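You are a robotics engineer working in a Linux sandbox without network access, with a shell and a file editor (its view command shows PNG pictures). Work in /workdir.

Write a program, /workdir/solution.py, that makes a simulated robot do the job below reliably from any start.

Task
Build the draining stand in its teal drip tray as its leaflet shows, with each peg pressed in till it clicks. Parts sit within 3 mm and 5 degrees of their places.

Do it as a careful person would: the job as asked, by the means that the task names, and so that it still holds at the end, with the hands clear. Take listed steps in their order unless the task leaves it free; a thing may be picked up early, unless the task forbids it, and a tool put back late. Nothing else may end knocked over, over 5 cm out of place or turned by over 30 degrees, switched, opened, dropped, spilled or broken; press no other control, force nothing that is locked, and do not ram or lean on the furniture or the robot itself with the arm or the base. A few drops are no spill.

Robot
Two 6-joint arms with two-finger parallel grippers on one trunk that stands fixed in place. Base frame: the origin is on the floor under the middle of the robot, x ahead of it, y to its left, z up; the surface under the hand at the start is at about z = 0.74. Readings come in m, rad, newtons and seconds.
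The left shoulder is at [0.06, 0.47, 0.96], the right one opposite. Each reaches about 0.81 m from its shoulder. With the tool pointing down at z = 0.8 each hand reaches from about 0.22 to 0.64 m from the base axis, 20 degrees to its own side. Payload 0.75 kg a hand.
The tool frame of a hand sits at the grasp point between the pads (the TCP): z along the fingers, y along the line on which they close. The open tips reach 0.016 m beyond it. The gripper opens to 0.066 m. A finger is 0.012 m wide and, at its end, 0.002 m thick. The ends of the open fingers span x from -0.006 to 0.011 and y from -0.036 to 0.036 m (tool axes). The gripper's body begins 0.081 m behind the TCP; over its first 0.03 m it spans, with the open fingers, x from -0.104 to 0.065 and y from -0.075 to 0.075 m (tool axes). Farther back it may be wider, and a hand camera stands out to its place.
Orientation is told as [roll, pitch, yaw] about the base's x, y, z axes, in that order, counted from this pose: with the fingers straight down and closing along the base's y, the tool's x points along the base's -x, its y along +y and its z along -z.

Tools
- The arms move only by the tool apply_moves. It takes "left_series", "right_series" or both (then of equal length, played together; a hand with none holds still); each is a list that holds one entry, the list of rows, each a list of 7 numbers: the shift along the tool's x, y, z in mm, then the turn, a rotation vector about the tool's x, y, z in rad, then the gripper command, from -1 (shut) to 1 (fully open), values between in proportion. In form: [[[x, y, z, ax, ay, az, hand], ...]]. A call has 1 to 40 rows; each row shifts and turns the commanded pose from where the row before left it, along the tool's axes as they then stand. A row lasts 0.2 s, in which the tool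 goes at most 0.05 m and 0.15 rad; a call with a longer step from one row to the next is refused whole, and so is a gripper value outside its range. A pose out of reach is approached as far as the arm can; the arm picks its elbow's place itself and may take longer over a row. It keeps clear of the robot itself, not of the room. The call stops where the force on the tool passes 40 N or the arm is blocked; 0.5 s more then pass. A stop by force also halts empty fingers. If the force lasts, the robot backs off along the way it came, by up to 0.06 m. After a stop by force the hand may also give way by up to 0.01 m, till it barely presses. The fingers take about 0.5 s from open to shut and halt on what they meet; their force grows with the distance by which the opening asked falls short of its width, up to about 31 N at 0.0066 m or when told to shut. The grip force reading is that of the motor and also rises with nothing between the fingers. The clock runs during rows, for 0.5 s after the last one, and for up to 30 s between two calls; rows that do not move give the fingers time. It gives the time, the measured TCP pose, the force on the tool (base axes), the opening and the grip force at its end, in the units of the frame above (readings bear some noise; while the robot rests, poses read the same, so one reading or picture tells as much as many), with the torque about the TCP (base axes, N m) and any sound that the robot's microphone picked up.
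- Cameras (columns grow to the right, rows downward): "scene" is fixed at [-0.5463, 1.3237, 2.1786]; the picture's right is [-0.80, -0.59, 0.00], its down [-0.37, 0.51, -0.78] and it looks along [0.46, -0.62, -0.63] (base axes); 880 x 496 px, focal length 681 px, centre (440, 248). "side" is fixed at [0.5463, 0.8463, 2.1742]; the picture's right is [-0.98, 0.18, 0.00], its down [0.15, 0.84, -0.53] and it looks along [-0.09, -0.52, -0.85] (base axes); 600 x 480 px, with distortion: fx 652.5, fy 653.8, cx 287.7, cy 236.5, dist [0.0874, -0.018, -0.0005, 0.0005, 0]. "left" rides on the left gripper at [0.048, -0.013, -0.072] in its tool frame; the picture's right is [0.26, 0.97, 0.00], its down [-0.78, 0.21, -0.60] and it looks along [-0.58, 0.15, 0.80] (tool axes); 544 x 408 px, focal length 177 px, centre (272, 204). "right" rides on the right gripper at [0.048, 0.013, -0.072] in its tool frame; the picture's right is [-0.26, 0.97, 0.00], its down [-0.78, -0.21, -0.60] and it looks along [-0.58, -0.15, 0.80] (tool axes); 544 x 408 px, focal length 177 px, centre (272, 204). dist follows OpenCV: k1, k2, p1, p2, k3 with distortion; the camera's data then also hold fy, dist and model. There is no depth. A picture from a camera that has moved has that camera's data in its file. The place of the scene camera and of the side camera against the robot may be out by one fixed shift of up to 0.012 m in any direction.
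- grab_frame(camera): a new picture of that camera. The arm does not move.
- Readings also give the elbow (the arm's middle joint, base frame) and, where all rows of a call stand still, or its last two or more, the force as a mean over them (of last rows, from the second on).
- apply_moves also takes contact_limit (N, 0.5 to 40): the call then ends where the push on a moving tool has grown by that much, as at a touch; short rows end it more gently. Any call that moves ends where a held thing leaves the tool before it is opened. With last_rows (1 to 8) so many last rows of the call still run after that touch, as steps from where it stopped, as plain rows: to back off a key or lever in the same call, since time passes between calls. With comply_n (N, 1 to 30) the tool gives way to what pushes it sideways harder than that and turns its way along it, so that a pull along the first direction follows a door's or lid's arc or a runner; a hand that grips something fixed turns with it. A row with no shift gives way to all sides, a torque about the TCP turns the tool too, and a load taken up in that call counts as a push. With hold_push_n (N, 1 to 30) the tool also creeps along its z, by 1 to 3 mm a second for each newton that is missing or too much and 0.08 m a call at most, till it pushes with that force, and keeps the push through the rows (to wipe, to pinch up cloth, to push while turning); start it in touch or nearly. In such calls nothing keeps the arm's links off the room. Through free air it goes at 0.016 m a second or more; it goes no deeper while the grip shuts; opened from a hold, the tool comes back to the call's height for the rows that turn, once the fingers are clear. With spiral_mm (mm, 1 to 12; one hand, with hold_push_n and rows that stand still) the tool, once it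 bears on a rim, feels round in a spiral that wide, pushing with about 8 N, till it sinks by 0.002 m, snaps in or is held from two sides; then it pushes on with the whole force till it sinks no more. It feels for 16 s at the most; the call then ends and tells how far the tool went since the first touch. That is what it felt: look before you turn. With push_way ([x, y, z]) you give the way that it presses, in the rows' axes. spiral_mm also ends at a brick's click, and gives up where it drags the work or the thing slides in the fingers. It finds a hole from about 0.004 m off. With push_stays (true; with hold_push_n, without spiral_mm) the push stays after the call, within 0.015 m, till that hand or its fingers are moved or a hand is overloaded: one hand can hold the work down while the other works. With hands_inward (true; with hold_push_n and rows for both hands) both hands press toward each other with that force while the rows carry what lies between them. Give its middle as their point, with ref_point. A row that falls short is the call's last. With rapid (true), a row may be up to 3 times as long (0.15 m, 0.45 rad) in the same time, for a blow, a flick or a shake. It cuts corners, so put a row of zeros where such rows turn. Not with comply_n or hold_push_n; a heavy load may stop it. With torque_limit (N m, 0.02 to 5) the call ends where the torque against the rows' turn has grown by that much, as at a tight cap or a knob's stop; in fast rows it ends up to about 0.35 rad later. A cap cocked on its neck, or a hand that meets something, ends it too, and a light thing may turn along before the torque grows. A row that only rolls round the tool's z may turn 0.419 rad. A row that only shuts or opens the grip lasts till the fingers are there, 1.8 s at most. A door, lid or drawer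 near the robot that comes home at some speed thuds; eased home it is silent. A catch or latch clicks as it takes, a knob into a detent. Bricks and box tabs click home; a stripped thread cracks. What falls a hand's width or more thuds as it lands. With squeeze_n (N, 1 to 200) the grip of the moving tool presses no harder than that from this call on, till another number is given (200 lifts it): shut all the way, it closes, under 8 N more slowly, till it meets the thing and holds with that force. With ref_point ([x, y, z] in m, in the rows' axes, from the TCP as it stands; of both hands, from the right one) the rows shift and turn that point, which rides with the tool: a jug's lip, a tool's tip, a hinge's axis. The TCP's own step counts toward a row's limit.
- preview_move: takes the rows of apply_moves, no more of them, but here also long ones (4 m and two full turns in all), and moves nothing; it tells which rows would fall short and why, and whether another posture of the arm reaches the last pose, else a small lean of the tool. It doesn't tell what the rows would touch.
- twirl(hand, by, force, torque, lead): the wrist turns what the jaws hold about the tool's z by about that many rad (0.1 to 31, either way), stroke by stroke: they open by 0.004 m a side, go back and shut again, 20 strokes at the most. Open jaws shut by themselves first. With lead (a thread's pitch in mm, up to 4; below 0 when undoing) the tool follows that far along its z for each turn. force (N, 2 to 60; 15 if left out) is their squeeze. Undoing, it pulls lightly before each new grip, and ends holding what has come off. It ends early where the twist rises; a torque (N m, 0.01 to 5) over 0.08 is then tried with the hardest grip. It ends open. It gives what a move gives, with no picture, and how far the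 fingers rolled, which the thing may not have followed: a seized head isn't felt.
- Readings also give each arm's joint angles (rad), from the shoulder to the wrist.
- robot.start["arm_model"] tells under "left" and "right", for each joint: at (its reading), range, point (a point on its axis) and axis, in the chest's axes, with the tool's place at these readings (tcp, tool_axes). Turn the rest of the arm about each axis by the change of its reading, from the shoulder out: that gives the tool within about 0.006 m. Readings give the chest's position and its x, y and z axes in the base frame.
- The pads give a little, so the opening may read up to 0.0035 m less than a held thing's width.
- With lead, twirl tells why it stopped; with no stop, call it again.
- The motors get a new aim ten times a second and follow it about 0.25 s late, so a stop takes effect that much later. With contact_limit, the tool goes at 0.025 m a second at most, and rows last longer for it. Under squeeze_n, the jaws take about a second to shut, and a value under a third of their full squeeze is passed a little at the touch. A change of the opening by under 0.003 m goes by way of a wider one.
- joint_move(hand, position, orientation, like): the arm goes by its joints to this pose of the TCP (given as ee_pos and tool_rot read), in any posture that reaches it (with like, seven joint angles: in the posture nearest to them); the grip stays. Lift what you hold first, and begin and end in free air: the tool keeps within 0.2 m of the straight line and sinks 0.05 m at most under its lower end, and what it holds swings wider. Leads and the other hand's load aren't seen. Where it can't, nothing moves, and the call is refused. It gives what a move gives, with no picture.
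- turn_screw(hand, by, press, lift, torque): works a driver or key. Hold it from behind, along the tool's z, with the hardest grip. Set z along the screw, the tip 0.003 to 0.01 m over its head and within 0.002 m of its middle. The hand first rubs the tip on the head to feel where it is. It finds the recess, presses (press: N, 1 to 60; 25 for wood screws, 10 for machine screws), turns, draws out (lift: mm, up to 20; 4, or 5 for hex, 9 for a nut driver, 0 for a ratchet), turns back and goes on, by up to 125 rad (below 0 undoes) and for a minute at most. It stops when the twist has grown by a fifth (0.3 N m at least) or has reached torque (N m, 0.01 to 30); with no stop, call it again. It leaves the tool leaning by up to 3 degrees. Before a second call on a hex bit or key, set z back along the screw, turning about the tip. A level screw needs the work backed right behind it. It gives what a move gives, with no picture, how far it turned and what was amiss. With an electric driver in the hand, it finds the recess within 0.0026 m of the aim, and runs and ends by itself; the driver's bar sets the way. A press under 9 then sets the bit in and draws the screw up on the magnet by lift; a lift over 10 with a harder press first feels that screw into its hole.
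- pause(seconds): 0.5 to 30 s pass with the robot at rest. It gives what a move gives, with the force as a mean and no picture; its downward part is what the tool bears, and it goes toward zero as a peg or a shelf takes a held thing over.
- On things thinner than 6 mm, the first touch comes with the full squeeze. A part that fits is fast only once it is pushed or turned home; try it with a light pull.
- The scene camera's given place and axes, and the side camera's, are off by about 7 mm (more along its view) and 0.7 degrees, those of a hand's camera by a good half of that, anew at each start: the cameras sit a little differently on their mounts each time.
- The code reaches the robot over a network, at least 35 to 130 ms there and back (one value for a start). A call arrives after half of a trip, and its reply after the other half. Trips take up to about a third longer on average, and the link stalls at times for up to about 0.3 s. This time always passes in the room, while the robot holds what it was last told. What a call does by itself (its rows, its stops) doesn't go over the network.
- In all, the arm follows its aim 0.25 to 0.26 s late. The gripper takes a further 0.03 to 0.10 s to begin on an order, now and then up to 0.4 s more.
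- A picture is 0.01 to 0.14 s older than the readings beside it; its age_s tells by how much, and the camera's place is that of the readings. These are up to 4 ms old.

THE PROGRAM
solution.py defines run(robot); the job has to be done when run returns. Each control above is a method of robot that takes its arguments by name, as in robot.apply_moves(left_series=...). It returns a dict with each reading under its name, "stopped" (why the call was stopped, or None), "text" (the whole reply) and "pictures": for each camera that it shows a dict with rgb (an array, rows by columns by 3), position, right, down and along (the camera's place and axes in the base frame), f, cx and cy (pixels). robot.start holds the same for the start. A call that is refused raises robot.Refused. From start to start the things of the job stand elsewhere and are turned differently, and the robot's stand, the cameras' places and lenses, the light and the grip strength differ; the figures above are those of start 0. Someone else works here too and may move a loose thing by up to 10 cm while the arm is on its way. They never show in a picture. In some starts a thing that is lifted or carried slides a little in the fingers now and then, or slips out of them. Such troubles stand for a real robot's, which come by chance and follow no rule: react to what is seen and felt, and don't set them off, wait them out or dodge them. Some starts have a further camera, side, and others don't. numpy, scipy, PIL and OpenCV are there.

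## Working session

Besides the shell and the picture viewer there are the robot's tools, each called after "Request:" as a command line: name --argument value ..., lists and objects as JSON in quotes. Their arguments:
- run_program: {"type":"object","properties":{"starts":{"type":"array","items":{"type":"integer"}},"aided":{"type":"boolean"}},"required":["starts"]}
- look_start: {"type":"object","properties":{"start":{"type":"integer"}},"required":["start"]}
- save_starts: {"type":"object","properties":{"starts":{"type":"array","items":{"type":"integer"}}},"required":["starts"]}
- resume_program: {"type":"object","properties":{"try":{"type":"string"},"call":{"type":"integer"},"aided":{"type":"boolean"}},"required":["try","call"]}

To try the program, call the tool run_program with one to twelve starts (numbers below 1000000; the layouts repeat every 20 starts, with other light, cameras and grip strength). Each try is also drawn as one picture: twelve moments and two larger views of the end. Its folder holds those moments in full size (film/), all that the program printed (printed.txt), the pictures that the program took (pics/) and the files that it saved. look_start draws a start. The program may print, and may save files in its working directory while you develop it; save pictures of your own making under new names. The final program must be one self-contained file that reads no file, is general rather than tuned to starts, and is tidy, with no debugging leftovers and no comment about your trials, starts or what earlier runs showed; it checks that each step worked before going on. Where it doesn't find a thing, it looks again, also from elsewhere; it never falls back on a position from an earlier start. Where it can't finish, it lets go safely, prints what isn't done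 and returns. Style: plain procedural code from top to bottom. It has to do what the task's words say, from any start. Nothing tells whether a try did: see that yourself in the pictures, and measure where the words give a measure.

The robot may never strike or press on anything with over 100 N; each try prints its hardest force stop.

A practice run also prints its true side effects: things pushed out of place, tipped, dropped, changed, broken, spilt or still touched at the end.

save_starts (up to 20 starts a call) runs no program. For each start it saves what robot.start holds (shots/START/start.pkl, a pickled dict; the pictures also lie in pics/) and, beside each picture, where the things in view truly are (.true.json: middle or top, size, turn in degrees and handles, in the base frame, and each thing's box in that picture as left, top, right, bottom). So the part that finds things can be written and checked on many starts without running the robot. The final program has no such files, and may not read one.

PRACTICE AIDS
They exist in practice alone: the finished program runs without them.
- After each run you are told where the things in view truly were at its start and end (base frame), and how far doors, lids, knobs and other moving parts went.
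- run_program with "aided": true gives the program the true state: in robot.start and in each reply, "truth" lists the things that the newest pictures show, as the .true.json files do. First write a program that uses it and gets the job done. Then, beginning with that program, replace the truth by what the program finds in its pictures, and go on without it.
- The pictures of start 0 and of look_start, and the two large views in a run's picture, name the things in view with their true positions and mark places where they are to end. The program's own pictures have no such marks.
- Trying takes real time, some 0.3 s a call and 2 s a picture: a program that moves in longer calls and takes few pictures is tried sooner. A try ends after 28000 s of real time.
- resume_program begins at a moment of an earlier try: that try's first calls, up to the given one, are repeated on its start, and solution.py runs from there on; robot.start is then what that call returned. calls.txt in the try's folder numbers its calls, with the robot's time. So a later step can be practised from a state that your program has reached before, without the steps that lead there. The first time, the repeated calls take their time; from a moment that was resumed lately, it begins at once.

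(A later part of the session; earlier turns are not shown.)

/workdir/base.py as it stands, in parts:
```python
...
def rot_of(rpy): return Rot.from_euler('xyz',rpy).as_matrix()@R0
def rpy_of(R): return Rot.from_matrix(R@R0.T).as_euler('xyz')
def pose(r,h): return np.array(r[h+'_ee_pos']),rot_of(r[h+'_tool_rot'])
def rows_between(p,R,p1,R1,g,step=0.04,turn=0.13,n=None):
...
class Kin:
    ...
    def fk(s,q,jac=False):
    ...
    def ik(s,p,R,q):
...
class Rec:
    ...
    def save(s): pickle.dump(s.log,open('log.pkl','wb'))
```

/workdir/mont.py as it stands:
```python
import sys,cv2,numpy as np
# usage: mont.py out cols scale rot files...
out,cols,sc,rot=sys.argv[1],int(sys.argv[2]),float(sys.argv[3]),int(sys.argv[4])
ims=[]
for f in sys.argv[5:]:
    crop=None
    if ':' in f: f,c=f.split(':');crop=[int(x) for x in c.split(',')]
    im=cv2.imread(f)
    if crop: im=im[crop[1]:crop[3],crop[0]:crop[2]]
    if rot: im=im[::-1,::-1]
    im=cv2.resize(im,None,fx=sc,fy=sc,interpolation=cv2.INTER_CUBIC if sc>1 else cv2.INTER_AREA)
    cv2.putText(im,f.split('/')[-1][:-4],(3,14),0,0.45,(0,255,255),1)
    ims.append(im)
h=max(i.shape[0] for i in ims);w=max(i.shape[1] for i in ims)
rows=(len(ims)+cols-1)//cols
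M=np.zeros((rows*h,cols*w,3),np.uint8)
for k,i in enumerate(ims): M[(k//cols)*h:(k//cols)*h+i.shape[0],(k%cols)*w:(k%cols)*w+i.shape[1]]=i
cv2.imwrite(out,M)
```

```bash
cd /workdir; ls runs/003_start3; cat > an2.py <<'E'
from base import *
L=pickle.load(open('runs/003_start3/log.pkl','rb'))
st=L[0][2]
np.set_printoptions(linewidth=200,suppress=True)
for h in('left','right'):
    K=Kin(st['arm_model'][h],np.array(st['chest position']))
    D=[]
    for n,k,r in L:
        if n=='apply_moves' and k['tag'][0]==h:
            q=k['tag'][1];qr=np.array(r[h+'_joint angles'])[K.idx]
            p,R=pose(r,h);p1,R1=K.fk(qr)
            D.append((q,K.ik(p,R,q),qr,p1-p))
    D0=np.array([d[:3] for d in D]);q0=D0[17,0]
    print(h,q0,'fk err',np.mean([d[3] for d in D],0)*1000,np.std([d[3] for d in D],0)*1000)
    for j in range(6):
        s=slice(18*j,18*j+18)
        print(j,'cmd',np.round((D0[s,0,j]-q0[j])*1000).astype(int));print('  got',np.round((D0[s,1,j]-q0[j])*1000,1))
    if h=='left':
      for j in range(6): print('all',j,np.round((D0[:,1,j]-D0[:,0,j])*1000).astype(int))
E
python3 an2.py
```

```text
calls.txt
film
film.png
log.pkl
pics
printed.txt
solution.py
left [ 0.61522804  0.30489017  1.54512365 -0.0255217   1.09379135  0.12388439] fk err [-0.18083218  0.17996498  0.1548331 ] [0.24704527 0.3002436  0.33530095]
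0 cmd [  4   8  12  16  20  24  32  28  24  20  16  12   8   4   0  -8 -32   0]
  got [  3.1   3.3   6.7   9.5  15.1  18.2  28.8  29.   28.9  26.4  23.3  17.2  14.6  12.5   6.8  -1.4 -27.   -3.1]
1 cmd [  4   8  12  16  20  24  32  28  24  20  16  12   8   4   0  -8 -32   0]
  got [22.2 22.3 21.5 23.4 28.  31.6 38.5 39.4 39.4 39.9 39.1 38.7 35.7 34.7 29.8 25.3 -2.3  4.3]
2 cmd [  4   8  12  16  20  24  32  28  24  20  16  12   8   4   0  -8 -32   0]
  got [ 10.   10.7  14.3  16.4  24.2  23.9  31.5  31.   30.8  30.6  28.8  27.9  23.6  22.2  17.9  12.1 -14.1   5.9]
3 cmd [  8  16  24  32  40  48  64  56  48  40  32  24  16   8   0 -16 -64   0]
  got [  4.7  19.   24.5  28.9  34.5  49.1  63.9  61.1  46.1  40.9  36.8  24.2  24.5  11.7   7.9 -13.8 -59.5   0.9]
4 cmd [  8  16  24  32  40  48  64  56  48  40  32  24  16   8   0 -16 -64   0]
  got [  5.4   8.4  24.5  25.2  41.9  42.   66.7  57.4  46.4  46.4  35.8  26.3  16.8   4.8   5.2 -10.4 -56.1  -5.7]
5 cmd [  8  16  24  32  40  48  64  56  48  40  32  24  16   8   0 -16 -64   0]
  got [  0.1  17.2  17.7  17.7  27.8  45.7  56.2  55.   52.8  52.8  41.4  26.5  24.2  16.5  11.1 -12.7 -61.6  -2. ]
all 0 [-1 -5 -5 -6 -5 -6 -3  1  5  6  7  5  7  8  7  7  5 -3 -3 -3 -2 -2 -2 -2 -2 -2 -2 -2 -1 -1 -1 -1 -1 -1 -1 -1 -1 -2 -1 -1 -1 -1  0  0 -1 -1 -1  0  0 -1  0  0 -1 -1  0  0  0  0  0  0  0 -1  0  0 -1  0
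  0  0  0  1  0  0  1  0  0  0  0  0  0  0  0  0  1  0  0  1  1  1  0  0  0  1  1  1  0  0  1  0  0  0  0  0  0  1  1  1  1  1]
all 1 [28 28 27 26 25 25 25 25 25 25 24 24 23 23 23 23 23 23 18 14  9  7  8  8  7 11 15 20 23 27 28 31 30 33 30  4  5  6 10 10 10 10 10 11 12 12 13 13 12 12 12 13 13 13 12 13 13 12 13 13 14 13 13 13 13 14
 13 13 14 14 13 14 14 14 15 13 15 15 14 14 15 15 14 14 14 15 15 15 15 14 14 14 16 16 15 15 15 15 15 15 15 15 15 16 15 16 15 16]
all 2 [ 5  6  7  8  9  8  8  8  8  7  8 10  9  9  8  9  9  8  9  9 10  8 11  9  9  8  8  8  8  8  7  8  8  7  8  9  6  3  2  0  4  0  0  3  7 11 13 16 16 18 18 20 18  6  6  7  6  8  8  7  7  9  8  8  8  9
 10 10  9  8  9  8  8  9  7 10  8  8 10  9  8  8  9 10  9 10  9  8  9 10  9  9  6  6  6  8  7  7  8  9  9  9  8  7  8  7  9  8]
all 3 [ 2  2  1  1  1  1  0  0  0 -1 -1  1 -1 -1 -1  0 -2 -1 -4 -2  0 -1  0  0  1  2 -1  0 -1 -1 -2 -2  0  0  5  2  2  4  4  4  2 -1  0  0  1  1 -1 -2 -3 -1 -1  0  0  2 -3  3  0 -3 -6  1  0  5 -2  1  5  0
  8  4  8  2  4  1 -2  2  2  1  3 -2  0  1  1  1  0  1  2  1  1  1  2  2  3 -2  2  2  3 -1  0  0  0  0 -1  0  1 -2 -1 -2  4 -1]
all 4 [ 1  1  0 -1 -2 -2  3  2  2  1  0 -2 -3  2  2 -3  0  0  0 -2  3  0  0 -1  0  5  5  7  3  3  0  1  2  6  1  0 -2 -2  4  3 -2  4  1  3  4  4  6  3  4  2  2 -2  4 -2  3  0  2 -2 -1 -1 -2  0  2  1  0  1
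  0 -2  2  6  1  4 -3 -8  1 -7  2 -6  3  1 -2  6  4  2  1 -3  5  6  8 -6  3  2  6  6  5  3  4  2 -1 -2  4  3  3  2 -1  4  0  1]
all 5 [  2   2   5   4   4   3   3   3   3   2   2  -1   1   1   0   0   1   0   3   0   3   3  -2  -2  -2  -3  -1  -1  -1  -1   0   0  -1  -1   0  -1  -1  -2  -1  -1   0   1   2   1  -2  -2   0   0   1
  -1   0  -1   0   0   0   0   0   2   1   0  -1  -2   2   2   1   3   0   1   1   3   2   1   1   0   2   1   2   2   1   1   0   0   2   1   1   2   2   2  -2   1  -8   1  -6 -14 -12  -2  -8  -1
   5  13   9   3   8   8  11   3   2  -2]
right [ 0.61471785  0.30421939  1.54604821 -0.02560018  1.09345203  0.12344948] fk err [-0.05517699 -0.0547287   0.03012978] [0.23745816 0.24782734 0.38345783]
0 cmd [  4   8  12  16  20  24  32  28  24  20  16  12   8   4   0  -8 -32   0]
  got [  1.7   2.9   3.4  11.4  12.7  17.9  25.6  26.   26.   24.2  21.7  15.9  15.9   8.7   6.5  -4.3 -27.3  -1.9]
1 cmd [  4   8  12  16  20  24  32  28  24  20  16  12   8   4   0  -8 -32   0]
  got [12.9 14.6 18.  24.6 26.1 35.8 41.  41.7 41.9 41.1 40.8 40.  36.1 35.7 33.  22.1 -1.4  6.9]
2 cmd [  4   8  12  16  20  24  32  28  24  20  16  12   8   4   0  -8 -32   0]
  got [ 11.1  13.3  17.1  19.5  22.7  27.1  32.9  32.8  32.5  31.8  20.5  22.1  20.3  16.4  15.9   2.9 -11.7  10.2]
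3 cmd [  8  16  24  32  40  48  64  56  48  40  32  24  16   8   0 -16 -64   0]
  got [  0.3  12.3  22.6  24.5  34.7  46.5  55.4  57.8  47.8  39.9  36.9  23.5  17.5  10.2   2.8  -9.8 -60.   -2.3]
4 cmd [  8  16  24  32  40  48  64  56  48  40  32  24  16   8   0 -16 -64   0]
  got [  8.9  11.2  14.5  27.5  31.2  45.2  57.6  57.5  49.5  38.7  38.5  24.2  16.5   2.9   2.9 -13.3 -60.8   1. ]
5 cmd [  8  16  24  32  40  48  64  56  48  40  32  24  16   8   0 -16 -64   0]
  got [ -0.7   8.9   8.9  20.8  32.4  44.   54.7  54.8  48.8  46.3  37.9  38.   29.8  19.8   2.7  -7.4 -52.9  -9. ]
```

```bash
cd /workdir
cat > exp3.py <<'E'
def run(robot):
    robot=Rec(robot)
    try: main(robot)
    finally: robot.save()
def main(robot):
    r=robot.start
    rng=np.random.default_rng(1)
    for h,sy in (('left',1),('right',-1)):
        K=Kin(robot.start['arm_model'][h],np.array(r['chest position']))
        q=np.array(r[h+'_joint angles'])[K.idx]
        n=0
        while n<30:
            p=np.array([rng.uniform(0.3,0.55),sy*rng.uniform(-0.12,0.35),rng.uniform(0.83,0.96)])
            if p[1]<-0.15: p[2]=rng.uniform(0.95,1.0)
            az=np.arctan2(p[1]-0.47*sy,p[0]-0.06)
            lean=rng.uniform(-0.2,0.6)
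            R=Rot.from_euler('z',az+rng.uniform(-0.5,0.5)).as_matrix()@rot_of([0,-lean,0])@Rot.from_euler('z',rng.uniform(-1.5,1.5)*(lean<0.35)).as_matrix()
            q1=K.ik(p,R,q)
            if np.linalg.norm(K.fk(q1)[0]-p)>1e-4 or (q1<K.rng[:,0]+0.15).any() or (q1>K.rng[:,1]-0.15).any() or abs(q1[3])>1.3 or abs(q1[4])<0.3: continue
            try:
                cur=pose(r,h)
                if cur[0][2]<0.93: r=robot.apply_moves(**{h+'_series':[rows_between(cur[0],cur[1],cur[0]+[-0.01,0.01*sy,0.95-cur[0][2]],cur[1],1.0)]})
                r=robot.joint_move(hand=h,position=(p+[0,0,max(0,0.95-p[2])]).tolist(),orientation=rpy_of(R).tolist())
                r=robot.apply_moves(**{h+'_series':[rows_between(p+[0,0,max(0,0.95-p[2])],R,p,R,1.0)+[[0,0,0,0,0,0,1.]]*2]})
            except robot.Refused as e:
                print(e);continue
            robot.grab_frame(camera=h);n+=1
        cur=pose(r,h)
        r=robot.apply_moves(**{h+'_series':[rows_between(cur[0],cur[1],cur[0]+[-0.01,0.01*sy,1.0-cur[0][2]],cur[1],1.0)]})
        r=robot.joint_move(hand=h,position=[0.35,0.45*sy,1.02],orientation=[0,0,0])
E
cat base.py exp3.py > solution.py
```

```text
(no output)
```

Request:
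run_program --starts '[3,25,13]'

```text
start 3: the program ran to its end; ended at 231 s after 221 calls; force stops 0; side effects: none; picture: runs/004_start3/film.png
truly, at the start (base frame, m): drip tray middle [0.459, -0.1, 0.747], turned -23.0 degrees; cross bearer middle [0.433, 0.188, 0.762], turned 3.0 degrees; cross bearer middle [0.436, 0.138, 0.762], turned 3.0 degrees; plate rail middle [0.491, 0.423, 0.753], turned -166.0 degrees; plate rail middle [0.43, 0.238, 0.761], turned 3.0 degrees; cup rail middle [0.427, 0.288, 0.761], turned 3.0 degrees; short peg middle [0.36, -0.366, 0.793], turned -88.0 degrees; short peg middle [0.362, -0.412, 0.793], turned -88.0 degrees; short peg middle [0.408, -0.364, 0.793], turned -88.0 degrees; short peg middle [0.41, -0.41, 0.793], turned -88.0 degrees; short peg middle [0.456, -0.362, 0.793], turned -88.0 degrees; short peg middle [0.458, -0.408, 0.793], turned -88.0 degrees; short peg middle [0.504, -0.36, 0.793], turned -88.0 degrees; short peg middle [0.506, -0.406, 0.793], turned -88.0 degrees; long peg middle [0.552, -0.358, 0.818], turned -88.0 degrees; long peg middle [0.554, -0.404, 0.818], turned -88.0 degrees
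truly, at the end (base frame, m): drip tray middle [0.459, -0.1, 0.747], turned -23.0 degrees; cross bearer middle [0.433, 0.188, 0.762], turned 3.0 degrees; cross bearer middle [0.436, 0.138, 0.762], turned 3.0 degrees; plate rail middle [0.491, 0.423, 0.753], turned -166.0 degrees; plate rail middle [0.43, 0.238, 0.761], turned 3.0 degrees; cup rail middle [0.427, 0.288, 0.761], turned 3.0 degrees; short peg middle [0.36, -0.366, 0.793], turned -88.0 degrees; short peg middle [0.362, -0.412, 0.793], turned -88.0 degrees; short peg middle [0.408, -0.364, 0.793], turned -88.0 degrees; short peg middle [0.41, -0.41, 0.793], turned -88.0 degrees; short peg middle [0.456, -0.362, 0.793], turned -88.0 degrees; short peg middle [0.458, -0.408, 0.793], turned -88.0 degrees; short peg middle [0.504, -0.36, 0.793], turned -88.0 degrees; short peg middle [0.506, -0.406, 0.793], turned -88.0 degrees; long peg middle [0.552, -0.358, 0.818], turned -88.0 degrees; long peg middle [0.554, -0.404, 0.818], turned -88.0 degrees

start 25: the program ran to its end; ended at 242 s after 221 calls; force stops 0; side effects: none; picture: runs/004_start25/film.png
truly, at the start (base frame, m): drip tray middle [0.437, -0.074, 0.747], turned -70.0 degrees; cross bearer middle [0.46, 0.205, 0.762], turned 0.0 degrees; cross bearer middle [0.46, 0.155, 0.762], turned 0.0 degrees; plate rail middle [0.429, 0.442, 0.753], turned 7.0 degrees; plate rail middle [0.46, 0.255, 0.761], turned 0.0 degrees; cup rail middle [0.561, 0.317, 0.761], turned -176.0 degrees; short peg middle [0.362, -0.336, 0.793], turned -93.0 degrees; short peg middle [0.36, -0.382, 0.793], turned -93.0 degrees; short peg middle [0.41, -0.338, 0.793], turned -93.0 degrees; short peg middle [0.408, -0.384, 0.793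], turned -93.0 degrees; short peg middle [0.458, -0.34, 0.793], turned -93.0 degrees; short peg middle [0.456, -0.386, 0.793], turned -93.0 degrees; short peg middle [0.506, -0.342, 0.793], turned -93.0 degrees; short peg middle [0.504, -0.388, 0.793], turned -93.0 degrees; long peg middle [0.554, -0.345, 0.818], turned -93.0 degrees; long peg middle [0.552, -0.39, 0.818], turned -93.0 degrees
truly, at the end (base frame, m): drip tray middle [0.437, -0.074, 0.747], turned -70.0 degrees; cross bearer middle [0.46, 0.205, 0.762], turned 0.0 degrees; cross bearer middle [0.46, 0.155, 0.762], turned 0.0 degrees; plate rail middle [0.429, 0.442, 0.753], turned 7.0 degrees; plate rail middle [0.46, 0.255, 0.761], turned 0.0 degrees; cup rail middle [0.561, 0.317, 0.761], turned -176.0 degrees; short peg middle [0.362, -0.336, 0.793], turned -93.0 degrees; short peg middle [0.36, -0.382, 0.793], turned -93.0 degrees; short peg middle [0.41, -0.338, 0.793], turned -93.0 degrees; short peg middle [0.408, -0.384, 0.793], turned -93.0 degrees; short peg middle [0.458, -0.34, 0.793], turned -93.0 degrees; short peg middle [0.456, -0.386, 0.793], turned -93.0 degrees; short peg middle [0.506, -0.342, 0.793], turned -93.0 degrees; short peg middle [0.504, -0.388, 0.793], turned -93.0 degrees; long peg middle [0.554, -0.345, 0.818], turned -93.0 degrees; long peg middle [0.552, -0.39, 0.818], turned -93.0 degrees

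start 13: the program ran to its end; ended at 232 s after 222 calls; force stops 0; side effects: none; picture: runs/004_start13/film.png
truly, at the start (base frame, m): drip tray middle [0.459, -0.043, 0.747], turned -101.0 degrees; cross bearer middle [0.519, 0.248, 0.762], turned 15.0 degrees; cross bearer middle [0.531, 0.199, 0.762], turned 15.0 degrees; plate rail middle [0.459, 0.421, 0.759], turned 4.0 degrees; plate rail middle [0.506, 0.296, 0.761], turned 15.0 degrees; cup rail middle [0.493, 0.345, 0.761], turned 15.0 degrees; short peg middle [0.404, -0.299, 0.793], turned -84.0 degrees; short peg middle [0.409, -0.345, 0.793], turned -84.0 degrees; short peg middle [0.452, -0.294, 0.793], turned -84.0 degrees; short peg middle [0.457, -0.339, 0.793], turned -84.0 degrees; short peg middle [0.5, -0.288, 0.793], turned -84.0 degrees; short peg middle [0.505, -0.334, 0.793], turned -84.0 degrees; short peg middle [0.548, -0.283, 0.793], turned -84.0 degrees; short peg middle [0.553, -0.329, 0.793], turned -84.0 degrees; long peg middle [0.595, -0.278, 0.818], turned -84.0 degrees; long peg middle [0.6, -0.324, 0.818], turned -84.0 degrees
truly, at the end (base frame, m): drip tray middle [0.459, -0.043, 0.747], turned -101.0 degrees; cross bearer middle [0.519, 0.248, 0.762], turned 15.0 degrees; cross bearer middle [0.531, 0.199, 0.762], turned 15.0 degrees; plate rail middle [0.459, 0.421, 0.759], turned 4.0 degrees; plate rail middle [0.506, 0.296, 0.761], turned 15.0 degrees; cup rail middle [0.493, 0.345, 0.761], turned 15.0 degrees; short peg middle [0.404, -0.299, 0.793], turned -84.0 degrees; short peg middle [0.409, -0.345, 0.793], turned -84.0 degrees; short peg middle [0.452, -0.294, 0.793], turned -84.0 degrees; short peg middle [0.457, -0.339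, 0.793], turned -84.0 degrees; short peg middle [0.5, -0.288, 0.793], turned -84.0 degrees; short peg middle [0.505, -0.334, 0.793], turned -84.0 degrees; short peg middle [0.548, -0.283, 0.793], turned -84.0 degrees; short peg middle [0.553, -0.329, 0.793], turned -84.0 degrees; long peg middle [0.595, -0.278, 0.818], turned -84.0 degrees; long peg middle [0.6, -0.324, 0.818], turned -84.0 degrees
```

```bash
cd /workdir; P=runs/004_start25/pics; python3 mont.py v/a.png 3 1 1 $(ls $P/*_left.png | sed -n '2,7p') $(ls $P/*_right.png | sed -n '2,4p')
```

```text
(no output)
```

View /workdir/v/a.png

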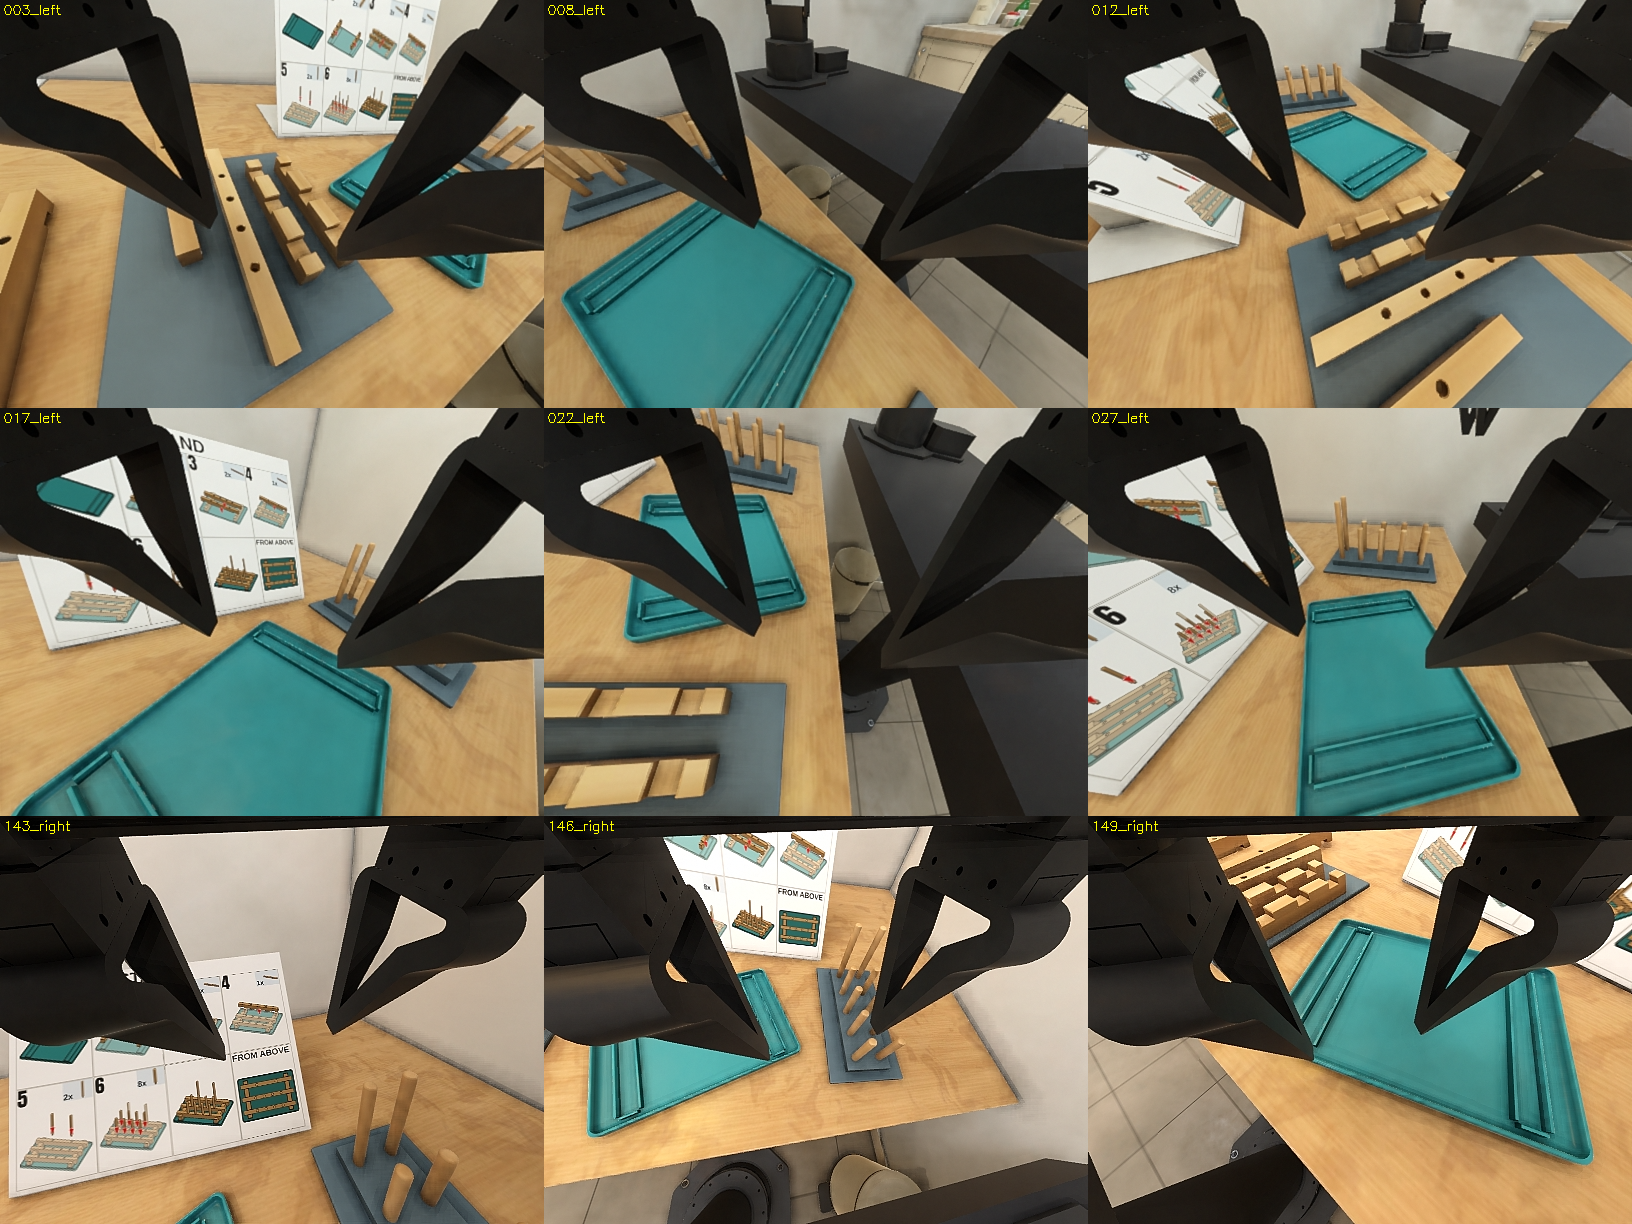

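```bash
cd /workdir; cat > sfm.py <<'E'
from base import *
import sys,itertools
from scipy.optimize import least_squares
from scipy.sparse import lil_matrix
np.set_printoptions(linewidth=200,suppress=True,precision=3)
run=sys.argv[1]
L=pickle.load(open(f'runs/{run}/log.pkl','rb'))
V=[];last=L[0][2]
for n,k,r in L:
    if n=='grab_frame':
        h=k['camera'];p=r['pictures'][h]
        V.append(dict(h=h,rgb=p['rgb'],C=np.array(p['position']),R=Rot.from_matrix(np.array([p['right'],p['down'],p['along']]).T).as_matrix(),f=p['f'],cx=p['cx'],cy=p['cy'],r=last,keys=list(p)))
    elif 'left_ee_pos' in r: last=r
print(V[0]['f'],V[-1]['f'],V[0]['keys'],V[-1]['keys'])
mask={}
for h in('left','right'):
    g=np.percentile(np.array([v['rgb'].max(2) for v in V if v['h']==h]),80,axis=0)
    mask[h]=cv2.erode((g>110).astype(np.uint8),np.ones((9,9),np.uint8))
sift=cv2.SIFT_create(contrastThreshold=0.008,edgeThreshold=12)
for v in V:
    g=cv2.cvtColor(v['rgb'],cv2.COLOR_RGB2GRAY)
    kp,d=sift.detectAndCompute(g,mask[v['h']])
    pts=[np.array([k.pt for k in kp])-0.25];ds=[d]
    # rectified on the table
    s=0.0012;x0,y0=0.1,-0.7;W,H=700,1200
    Km=np.array([[v['f'],0,v['cx']-.5],[0,v['f'],v['cy']-.5],[0,0,1]])
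    Hm=Km@v['R'].T@np.array([[s,0,x0-v['C'][0]],[0,-s,-y0-v['C'][1]],[0,0,0.74-v['C'][2]]])
    w=cv2.warpPerspective(g,Hm,(W,H),flags=cv2.WARP_INVERSE_MAP|cv2.INTER_CUBIC)
    m=cv2.warpPerspective(mask[v['h']],Hm,(W,H),flags=cv2.WARP_INVERSE_MAP|cv2.INTER_NEAREST)
    yy,xx=np.mgrid[:H,:W];dep=Hm[2,0]*xx+Hm[2,1]*yy+Hm[2,2];m[(dep<0.03)|(dep>0.4)]=0
    m=cv2.erode(m,np.ones((9,9),np.uint8))
    kp,d=sift.detectAndCompute(w,m)
    if d is not None:
        q=np.c_[np.array([k.pt for k in kp])-0.25,np.ones(len(kp))]@Hm.T;pts.append(q[:,:2]/q[:,2:]);ds.append(d)
    v['pt']=np.vstack(pts);v['d']=np.vstack(ds)
    v['n']=(v['pt']-[v['cx']-.5,v['cy']-.5])/v['f']
bf=cv2.BFMatcher();M=[]
for i,j in itertools.combinations(range(len(V)),2):
    a,b=V[i],V[j]
    if a['R'][:,2]@b['R'][:,2]<0.2: continue
    m=[x for x,y in bf.knnMatch(a['d'],b['d'],k=2) if x.distance<0.72*y.distance]
    if len(m)<15: continue
    ia=np.array([x.queryIdx for x in m]);ib=np.array([x.trainIdx for x in m])
    ra=np.c_[a['n'][ia],np.ones(len(m))]@a['R'].T;rb=np.c_[b['n'][ib],np.ones(len(m))]@b['R'].T
    ra/=np.linalg.norm(ra,axis=1)[:,None];rb/=np.linalg.norm(rb,axis=1)[:,None]
    t=b['C']-a['C'];nn=np.cross(t,ra);nn/=np.linalg.norm(nn,axis=1)[:,None]
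    ok=np.abs((nn*rb).sum(1))<0.25
    if ok.sum()<15: continue
    ia,ib=ia[ok],ib[ok]
    F,inl=cv2.findFundamentalMat(a['pt'][ia],b['pt'][ib],cv2.USAC_MAGSAC,1.0,0.999,3000)
    if F is None or inl.sum()<15: continue
    inl=inl.ravel()>0
    M.append((i,j,ia[inl],ib[inl]))
print(len(M),sum(len(m[2]) for m in M))
for v in V: del v['d']
pickle.dump((V,M,mask),open(f'v/{run}_m.pkl','wb'))
print(np.bincount(np.r_[[m[0] for m in M],[m[1] for m in M]]))
E
time python3 sfm.py 004_start25; for s in 0 1 2 3; do cat shots/$s/pics/000_left.json | cut -c150-; echo; cat shots/$s/pics/000_right.json | cut -c150-; echo; done
```

```text
176.9 176.9 ['position', 'right', 'down', 'along', 'f', 'cx', 'cy', 'age_s', 'rgb'] ['position', 'right', 'down', 'along', 'f', 'cx', 'cy', 'age_s', 'rgb']
1139 55931
[44 27 32 48 36 41 41 51 38 27 43 43 28 28 43 38 35 38 33 35 28 33 30 41 54 32 31 19 32 19 40 38 51 39 31 35 51 41 40 48 35 53 36 31 35 30 45 34 47 29 38 50 36 37 30 37 47 50 39 57]
176.9, "cx": 272.0, "cy": 204.0, "age_s": 0.025}

176.9, "cx": 272.0, "cy": 204.0, "age_s": 0.033}

 176.9, "cx": 272.0, "cy": 204.0, "age_s": 0.045}

: 176.9, "cx": 272.0, "cy": 204.0, "age_s": 0.03}

, "cx": 272.0, "cy": 204.0, "age_s": 0.103}

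f": 176.9, "cx": 272.0, "cy": 204.0, "age_s": 0.109}

76.9, "cx": 272.0, "cy": 204.0, "age_s": 0.046}

176.9, "cx": 272.0, "cy": 204.0, "age_s": 0.023}

real	6m51.673s
user	9m53.418s
sys	0m12.026s
```

```bash
cd /workdir; cat > ba.py <<'E'
from base import *
import sys
np.set_printoptions(linewidth=200,suppress=True,precision=3)
run=sys.argv[1]
V,M,mask=pickle.load(open(f'v/{run}_m.pkl','rb'))
rng=np.random.default_rng(0)
I=[];J=[];A=[];B=[]
for i,j,ia,ib in M:
    k=rng.permutation(len(ia))[:40]
    I+= [i]*len(k);J+=[j]*len(k);A.append(V[i]['pt'][ia[k]]);B.append(V[j]['pt'][ib[k]])
I=np.array(I);J=np.array(J);A=np.vstack(A);B=np.vstack(B)
N=len(V);hh=np.array([v['h']=='right' for v in V]).astype(int)
C0=np.array([v['C'] for v in V]);Rr=np.array([v['R'] for v in V])
def ray(P,k):
    n=(P-[271.5,203.5]-k[:,1:3])/(176.9+k[:,:1]);n=n*(1+k[:,3:4]*0.01*(n**2).sum(1)[:,None])
    return np.c_[n,np.ones(len(n))]
def res(xi,xj,ki,kj):
    Ri=Rot.from_rotvec(xi[:,3:]).as_matrix()@Rr;Rj=Rot.from_rotvec(xj[:,3:]).as_matrix()@Rr
    a=np.einsum('nij,nj->ni',Ri[I],ray(A,ki[hh[I]]));b=np.einsum('nij,nj->ni',Rj[J],ray(B,kj[hh[J]]))
    t=(C0+xj[:,:3])[J]-(C0+xi[:,:3])[I]
    e=(np.cross(t,a)*b).sum(1)
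    ga=np.einsum('nij,ni->nj',Ri[I],np.cross(b,t))[:,:2];gb=np.einsum('nij,ni->nj',Rj[J],np.cross(t,a))[:,:2]
    return 176.9*e/np.sqrt((ga**2).sum(1)+(gb**2).sum(1))
from scipy.sparse import coo_matrix
x=np.zeros((N,6));k=np.zeros((2,4))
for it,sc in enumerate([20,10,10,5,5,3,3,2,2,1,1,1,.7,.7,.5,.5,.5,.5,.5,.5,.5,.5]):
    r=res(x,x,k,k);w=1/(1+(r/sc)**2)
    rows=[];cols=[];vals=[];ar=np.arange(len(r))
    for c in range(6):
        d=np.zeros(6);d[c]=1e-6
        rows+=[ar,ar];cols+=[I*6+c,J*6+c];vals+=[(res(x+d,x,k,k)-r)/1e-6,(res(x,x+d,k,k)-r)/1e-6]
    for c in range(4):
        d=np.zeros(4);d[c]=1e-4
        rows+=[ar,ar];cols+=[N*6+hh[I]*4+c,N*6+hh[J]*4+c];vals+=[(res(x,x,k+d,k)-r)/1e-4,(res(x,x,k,k+d)-r)/1e-4]
    Jm=coo_matrix((np.concatenate(vals),(np.concatenate(rows),np.concatenate(cols)))).tocsr()
    pr=np.r_[np.tile([1/0.01]*3+[1/0.08]*3,N),[1/10 if it>6 else 100]*8]**2*sc**2
    H=(Jm.T@Jm.multiply(w[:,None])).toarray()+np.diag(pr);xx=np.r_[x.ravel(),k.ravel()]
    d=np.linalg.solve(H,-(Jm.T@(w*r))-pr*xx);xx+=d;x=xx[:N*6].reshape(N,6);k=xx[N*6:].reshape(2,4)
print('median',np.median(np.abs(r)),(np.abs(r)<1).mean(),'intr',k)
for i,v in enumerate(V):
    v['Ct']=C0[i]+x[i,:3];v['Rt']=Rot.from_rotvec(x[i,3:]).as_matrix()@Rr[i];v['k']=k[hh[i]]
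    p,R=pose(v['r'],v['h'])
    print(v['h'][0],np.round(x[i,:3]*1000,1),'rot base',np.round(np.degrees(x[i,3:]),2),'tool',np.round(np.degrees(R.T@x[i,3:]),2),np.round(np.array(v['r'][v['h']+'_joint angles'])[[0,1,3,4,5,6]],2)) if i%3==0 else 0
# triangulate
Rt=np.array([v['Rt'] for v in V]);Ct=np.array([v['Ct'] for v in V])
a=np.einsum('nij,nj->ni',Rt[I],ray(A,k[hh[I]]));b=np.einsum('nij,nj->ni',Rt[J],ray(B,k[hh[J]]))
a/=np.linalg.norm(a,axis=1)[:,None];b/=np.linalg.norm(b,axis=1)[:,None];t=Ct[J]-Ct[I];c=(a*b).sum(1)
s=((t*a).sum(1)-c*(t*b).sum(1))/(1-c*c);X=Ct[I]+a*s[:,None];X=X[(np.abs(r)<0.5)&(c<0.95)]
pickle.dump((V,X,mask),open(f'v/{run}_ba.pkl','wb'))
T=X[(X[:,0]>0.25)&(X[:,0]<0.62)&(np.abs(X[:,1])<0.55)];print(len(T),np.histogram(T[:,2],np.arange(0.72,0.79,0.003))[0])
E
time python3 ba.py 004_start25
```

```text
median 0.16754172412661042 0.8257318865152029 intr [[ 1.17  -0.021  0.559 -0.115]
 [ 0.689  0.018  0.329 -0.09 ]]
l [ 3.3 -2.3  1.3] rot base [-1.24  1.68  1.59] tool [ 1.76  0.46 -1.89] [ 0.56  0.2   2.01  0.09  0.79 -0.17]
l [11.4  4.7 -1.8] rot base [ 0.6   2.27 -0.15] tool [ 1.28  1.94 -0.36] [ 0.98  0.9   0.73 -0.06  1.12  0.14]
l [ 2.3 -6.5  1.3] rot base [-1.2   0.94  1.5 ] tool [ 0.72 -0.43 -1.97] [ 0.54 -0.14  2.29  0.28  0.61 -0.6 ]
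l [-2.4  6.5  5.1] rot base [-2.81  2.3   0.07] tool [ 0.49  3.6  -0.03] [0.38 0.49 1.37 0.   1.3  1.13]
l [1.1 1.6 2.7] rot base [-2.01  2.1   0.53] tool [ 2.19  1.83 -0.75] [0.47 0.27 1.69 0.   1.11 0.35]
l [7.2 7.2 2.1] rot base [-1.    2.35  0.74] tool [ 0.67  2.29 -1.17] [0.69 0.68 1.31 0.07 0.98 0.76]
l [ 9.5 -0.6 -0.4] rot base [0.56 1.28 2.08] tool [-0.18  1.11 -2.24] [ 0.93  0.38  1.83  0.13  0.47 -0.23]
l [ 8.1  6.7 -2.4] rot base [0.24 2.35 1.71] tool [-1.18  1.99 -1.78] [ 0.85  0.52  1.63 -0.12  0.84  1.22]
l [ 9.4  0.6 -2.8] rot base [ 0.41  2.87 -0.01] tool [ 2.34  1.71 -0.15] [ 1.07  0.71  1.04 -0.03  1.31 -0.01]
l [ 2.1  0.1 -7.3] rot base [-0.62  2.35  0.22] tool [ 0.17 -2.3  -0.79] [ 1.08  0.61  1.18  0.1   1.13 -1.76]
r [-4.5  5.9 -1.7] rot base [-0.23 -0.79  1.66] tool [-0.66 -0.82 -1.52] [ 0.54  0.3   1.53 -0.38  0.9   0.75]
r [-2.4  2.9 -3.5] rot base [-0.09 -1.01  1.98] tool [-0.73 -1.04 -1.83] [ 0.58 -0.01  2.06 -0.35  0.75  0.77]
r [-7.1  4.1  0.2] rot base [-0.2  -1.05  1.66] tool [-0.33 -1.03 -1.65] [ 0.6   0.5   1.24 -0.21  1.08  0.56]
r [-5.  -2.2  1.7] rot base [ 0.   -1.23  1.88] tool [ 0.49 -1.12 -1.88] [0.8  0.33 1.49 0.01 1.33 0.4 ]
r [-1.4 -4.2 -0.2] rot base [-0.1  -1.16  2.02] tool [ 1.08 -0.65 -1.96] [ 0.48  0.08  1.83  0.    1.32 -0.35]
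r [ -1.8 -10.4  -1.2] rot base [-0.07 -1.73  1.9 ] tool [ 1.53 -0.02 -2.07] [ 0.69  0.16  1.74 -0.02  1.04 -1.03]
r [-2.7  3.9  1.7] rot base [-0.02 -1.1   1.77] tool [-0.57 -0.86 -1.81] [ 0.69  0.29  1.42 -0.03  1.34  1.15]
r [-6.3  0.1 -0.2] rot base [-0.27 -1.04  1.81] tool [ 0.27 -0.8  -1.93] [ 0.48  0.47  1.34 -0.03  1.02 -0.18]
r [-10.1  -0.1   2. ] rot base [-0.09 -1.47  1.61] tool [-0.14 -1.27 -1.77] [ 0.88  0.94  0.86 -0.26  0.87  0.52]
r [-7.5  3.5 -2.1] rot base [-0.25 -1.27  1.76] tool [-0.21 -1.2  -1.81] [ 0.49  0.37  1.44 -0.14  0.96  0.33]
11696 [   4    2    4   18  321 1989 3347 3469 1904  197   50   41   19    8    2    4    5   13   10  202   19    6    1]
real	0m23.536s
user	0m20.720s
sys	0m0.627s
```

```bash
cd /workdir; cat > kfit.py <<'E'
from base import *
import sys
np.set_printoptions(linewidth=200,suppress=True,precision=2)
run=sys.argv[1]
V,X,mask=pickle.load(open(f'v/{run}_ba.pkl','rb'))
st=pickle.load(open(f'runs/{run}/log.pkl','rb'))[0][2]
def sk(v): return np.array([[0,-v[2],v[1]],[v[2],0,-v[0]],[-v[1],v[0],0]])
for h in('left','right'):
    K=Kin(st['arm_model'][h],np.array(st['chest position']))
    A={};y=[];Q=[]
    for v in V:
        if v['h']!=h: continue
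        p,R=pose(v['r'],h);q=K.ik(p,R,np.array(v['r'][h+'_joint angles'])[K.idx]);_,_,J=K.fk(q,True);Q.append(q)
        C=v['C'];Jc=J.copy();Jc[:3]+=np.cross(J[3:].T,C-p).T
        y.append(np.r_[v['Ct']-C,Rot.from_matrix(v['Rt']@v['R'].T).as_rotvec()])
        sh=K.pt[1]
        f=dict(base=np.block([[np.eye(3),-sk(C-sh)],[np.zeros((3,3)),np.eye(3)]]),scale=np.r_[C-sh,0,0,0][:,None],
          off=Jc[:,1:5],mount=np.block([[R,np.zeros((3,3))],[np.zeros((3,3)),R]]))
        pc=p-0.1*R[:,2];tau=(J[2]+np.cross(J[3:].T,pc-p)[:,2])
        f['flex']=Jc[:,1:5]*tau[1:5]
        f['gain']=Jc*(q-np.array([0.7,0.4,1.4,0,1,0]))
        f['sin']=np.c_[Jc*np.sin(q),Jc*np.cos(q)]
        for k in f: A.setdefault(k,[]).append(f[k])
    y=np.array(y);W=np.array([1000]*3+[57.3*3]*3)
    for keys in (['base','scale'],['base','scale','mount'],['base','scale','mount','off'],['base','scale','mount','off','flex'],['base','scale','mount','off','gain'],['base','scale','mount','off','flex','gain'],['base','scale','mount','off','flex','sin']):
        M=np.concatenate([np.array(A[k]) for k in keys],2)
        Mw=(M*W[:,None]).reshape(-1,M.shape[2])
        x=np.linalg.solve(Mw.T@Mw+np.eye(M.shape[2])*10,Mw.T@(y*W).ravel())
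        r=y-M@x
        print(h,keys,'res mm',r[:,:3].std(0)*1000,'deg',np.degrees(r[:,3:].std(0)))
        if len(keys) in(4,5):
            i=0;s=''
            for k in keys:
                n=A[k][0].shape[1];s+=f' {k} {np.round(x[i:i+n]*1000,1)}';i+=n
            print('    ',s)
E
python3 kfit.py 004_start25
```

```text
left ['base', 'scale'] res mm [3.23 2.73 4.78] deg [1.09 0.66 0.91]
left ['base', 'scale', 'mount'] res mm [1.85 1.18 4.64] deg [1.12 0.7  0.96]
left ['base', 'scale', 'mount', 'off'] res mm [0.34 0.35 0.68] deg [0.13 0.09 0.14]
      base [ -0.8  -8.3  -0.4   4.9 -25.   39.5] scale [-9.1] mount [-3.2  4.   3.3 -7.1  1.  57.5] off [11.7 -3.1 79.5 25.8]
left ['base', 'scale', 'mount', 'off', 'flex'] res mm [0.33 0.35 0.68] deg [0.13 0.09 0.14]
      base [ -0.7  -8.3  -1.1   5.2 -24.5  39.4] scale [-9.1] mount [-3.2  4.   3.1 -7.1  1.4 57.4] off [ 7.6 -0.6 79.4 26.7] flex [ -5.2  10.1  38.1 -15.8]
left ['base', 'scale', 'mount', 'off', 'gain'] res mm [0.36 0.35 0.65] deg [0.13 0.09 0.07]
      base [ -2.3  -6.8  -1.2   5.  -25.   39.1] scale [-5.9] mount [-3.4  4.   2.8 -7.3  1.2 57.7] off [13.3 -7.  79.9 27.9] gain [-5.6 -0.9 -0.7 -0.2 -1.  -1.4]
left ['base', 'scale', 'mount', 'off', 'flex', 'gain'] res mm [0.36 0.35 0.64] deg [0.13 0.09 0.06]
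left ['base', 'scale', 'mount', 'off', 'flex', 'sin'] res mm [0.35 0.35 0.62] deg [0.13 0.09 0.06]
right ['base', 'scale'] res mm [2.42 4.86 2.39] deg [0.14 0.25 0.12]
right ['base', 'scale', 'mount'] res mm [0.6  0.7  0.69] deg [0.19 0.23 0.16]
right ['base', 'scale', 'mount', 'off'] res mm [0.52 0.39 0.39] deg [0.06 0.1  0.05]
      base [ 13.6  -5.5 -14.9  15.1 -12.5  24.9] scale [-9.4] mount [ 7.1  5.9 -7.1  3.3  2.1 -4.3] off [ -2.9  -3.2 -15.7   7.5]
right ['base', 'scale', 'mount', 'off', 'flex'] res mm [0.51 0.38 0.37] deg [0.06 0.1  0.05]
      base [ 13.8  -5.5 -15.2  15.2 -12.8  25.2] scale [-9.3] mount [ 7.   5.9 -7.   3.3  2.3 -4.1] off [ -5.5  -7.6 -15.7   7.9] flex [ -3.6 -17.7  -8.2  20.6]
right ['base', 'scale', 'mount', 'off', 'gain'] res mm [0.51 0.37 0.38] deg [0.06 0.11 0.04]
      base [ 12.8  -6.3 -15.5  15.3 -12.5  25.3] scale [-6.8] mount [ 6.9  5.9 -7.4  3.3  2.2 -3.8] off [ -3.5  -2.5 -16.2   7.7] gain [-2.9 -1.5 -2.5 -1.2 -0.  -0.4]
right ['base', 'scale', 'mount', 'off', 'flex', 'gain'] res mm [0.51 0.37 0.37] deg [0.07 0.1  0.04]
right ['base', 'scale', 'mount', 'off', 'flex', 'sin'] res mm [0.5  0.36 0.37] deg [0.07 0.11 0.04]
```

```bash
cd /workdir
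cat > ortho.py <<'E'
from base import *
V,X,mask=pickle.load(open('v/004_start25_ba.pkl','rb'))
c=np.array([0.45,0,0.74]);s=1.0085
X=(X-c)*s+c
T=X[(X[:,0]>0.22)&(X[:,0]<0.62)&(np.abs(X[:,1])<0.55)&(np.abs(X[:,2]-0.74)<0.012)]
for _ in range(10):
    A=np.c_[T[:,:2]-c[:2],np.ones(len(T))];k=np.linalg.lstsq(A,T[:,2],rcond=None)[0];r=T[:,2]-A@k;T=T[np.abs(r)<2.5*r.std()]
print(k,r.std(),len(T))
G=Rot.align_vectors([[0,0,1]],[[-k[0],-k[1],1]])[0].as_matrix()
for v in V:
    v['Cw']=G@((v['Ct']-c)*s+c-[c[0],c[1],k[2]])+c;v['Rw']=G@v['Rt']
pickle.dump((V,mask),open('v/w25.pkl','wb'))
def ortho(v,o,ex,ey,W,H,s):
    k=v['k'];Km=np.array([[176.9+k[0],0,271.5+k[1]],[0,176.9+k[0],203.5+k[2]],[0,0,1]])
    Hm=Km@v['Rw'].T@np.c_[ex*s,ey*s,o-ex*s*W/2-ey*s*H/2-v['Cw']]
    w=cv2.warpPerspective(v['rgb'],Hm,(W,H),flags=cv2.WARP_INVERSE_MAP|cv2.INTER_CUBIC)
    m=cv2.warpPerspective(mask[v['h']],Hm,(W,H),flags=cv2.WARP_INVERSE_MAP|cv2.INTER_NEAREST)
    yy,xx=np.mgrid[:H,:W];dep=Hm[2,0]*xx+Hm[2,1]*yy+Hm[2,2];m[dep<0.02]=0
    P=o+ex*s*(xx-W/2)[...,None]+ey*s*(yy-H/2)[...,None]-v['Cw']
    res=np.abs(P@np.cross(ex,ey))/np.maximum(dep,0.02)**3
    return w,m*res
def mosaic(o,yaw,W,H,s,pw=2):
    ex=np.array([np.cos(yaw),np.sin(yaw),0]);ey=np.array([np.sin(yaw),-np.cos(yaw),0])
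    S=0;Wt=1e-9
    for v in V:
        w,m=ortho(v,np.array(o),ex,ey,W,H,s);m=m**pw;S=S+w*m[...,None];Wt=Wt+m
    return (S/Wt[...,None]).astype(np.uint8)[...,::-1]
if __name__=='__main__':
    a=mosaic([0.437,-0.074,0.752],np.radians(-70),1400,1000,0.00025)
    b=mosaic([0.48,0.24,0.775],0,1400,900,0.00025)
    cv2.imwrite('v/a.png',a);cv2.imwrite('v/b.png',b)
E
time python3 ortho.py
```

```text
[0.01540758 0.01436185 0.74145865] 0.000453779940919245 10151
real	0m47.975s
user	0m36.999s
sys	0m7.858s
```

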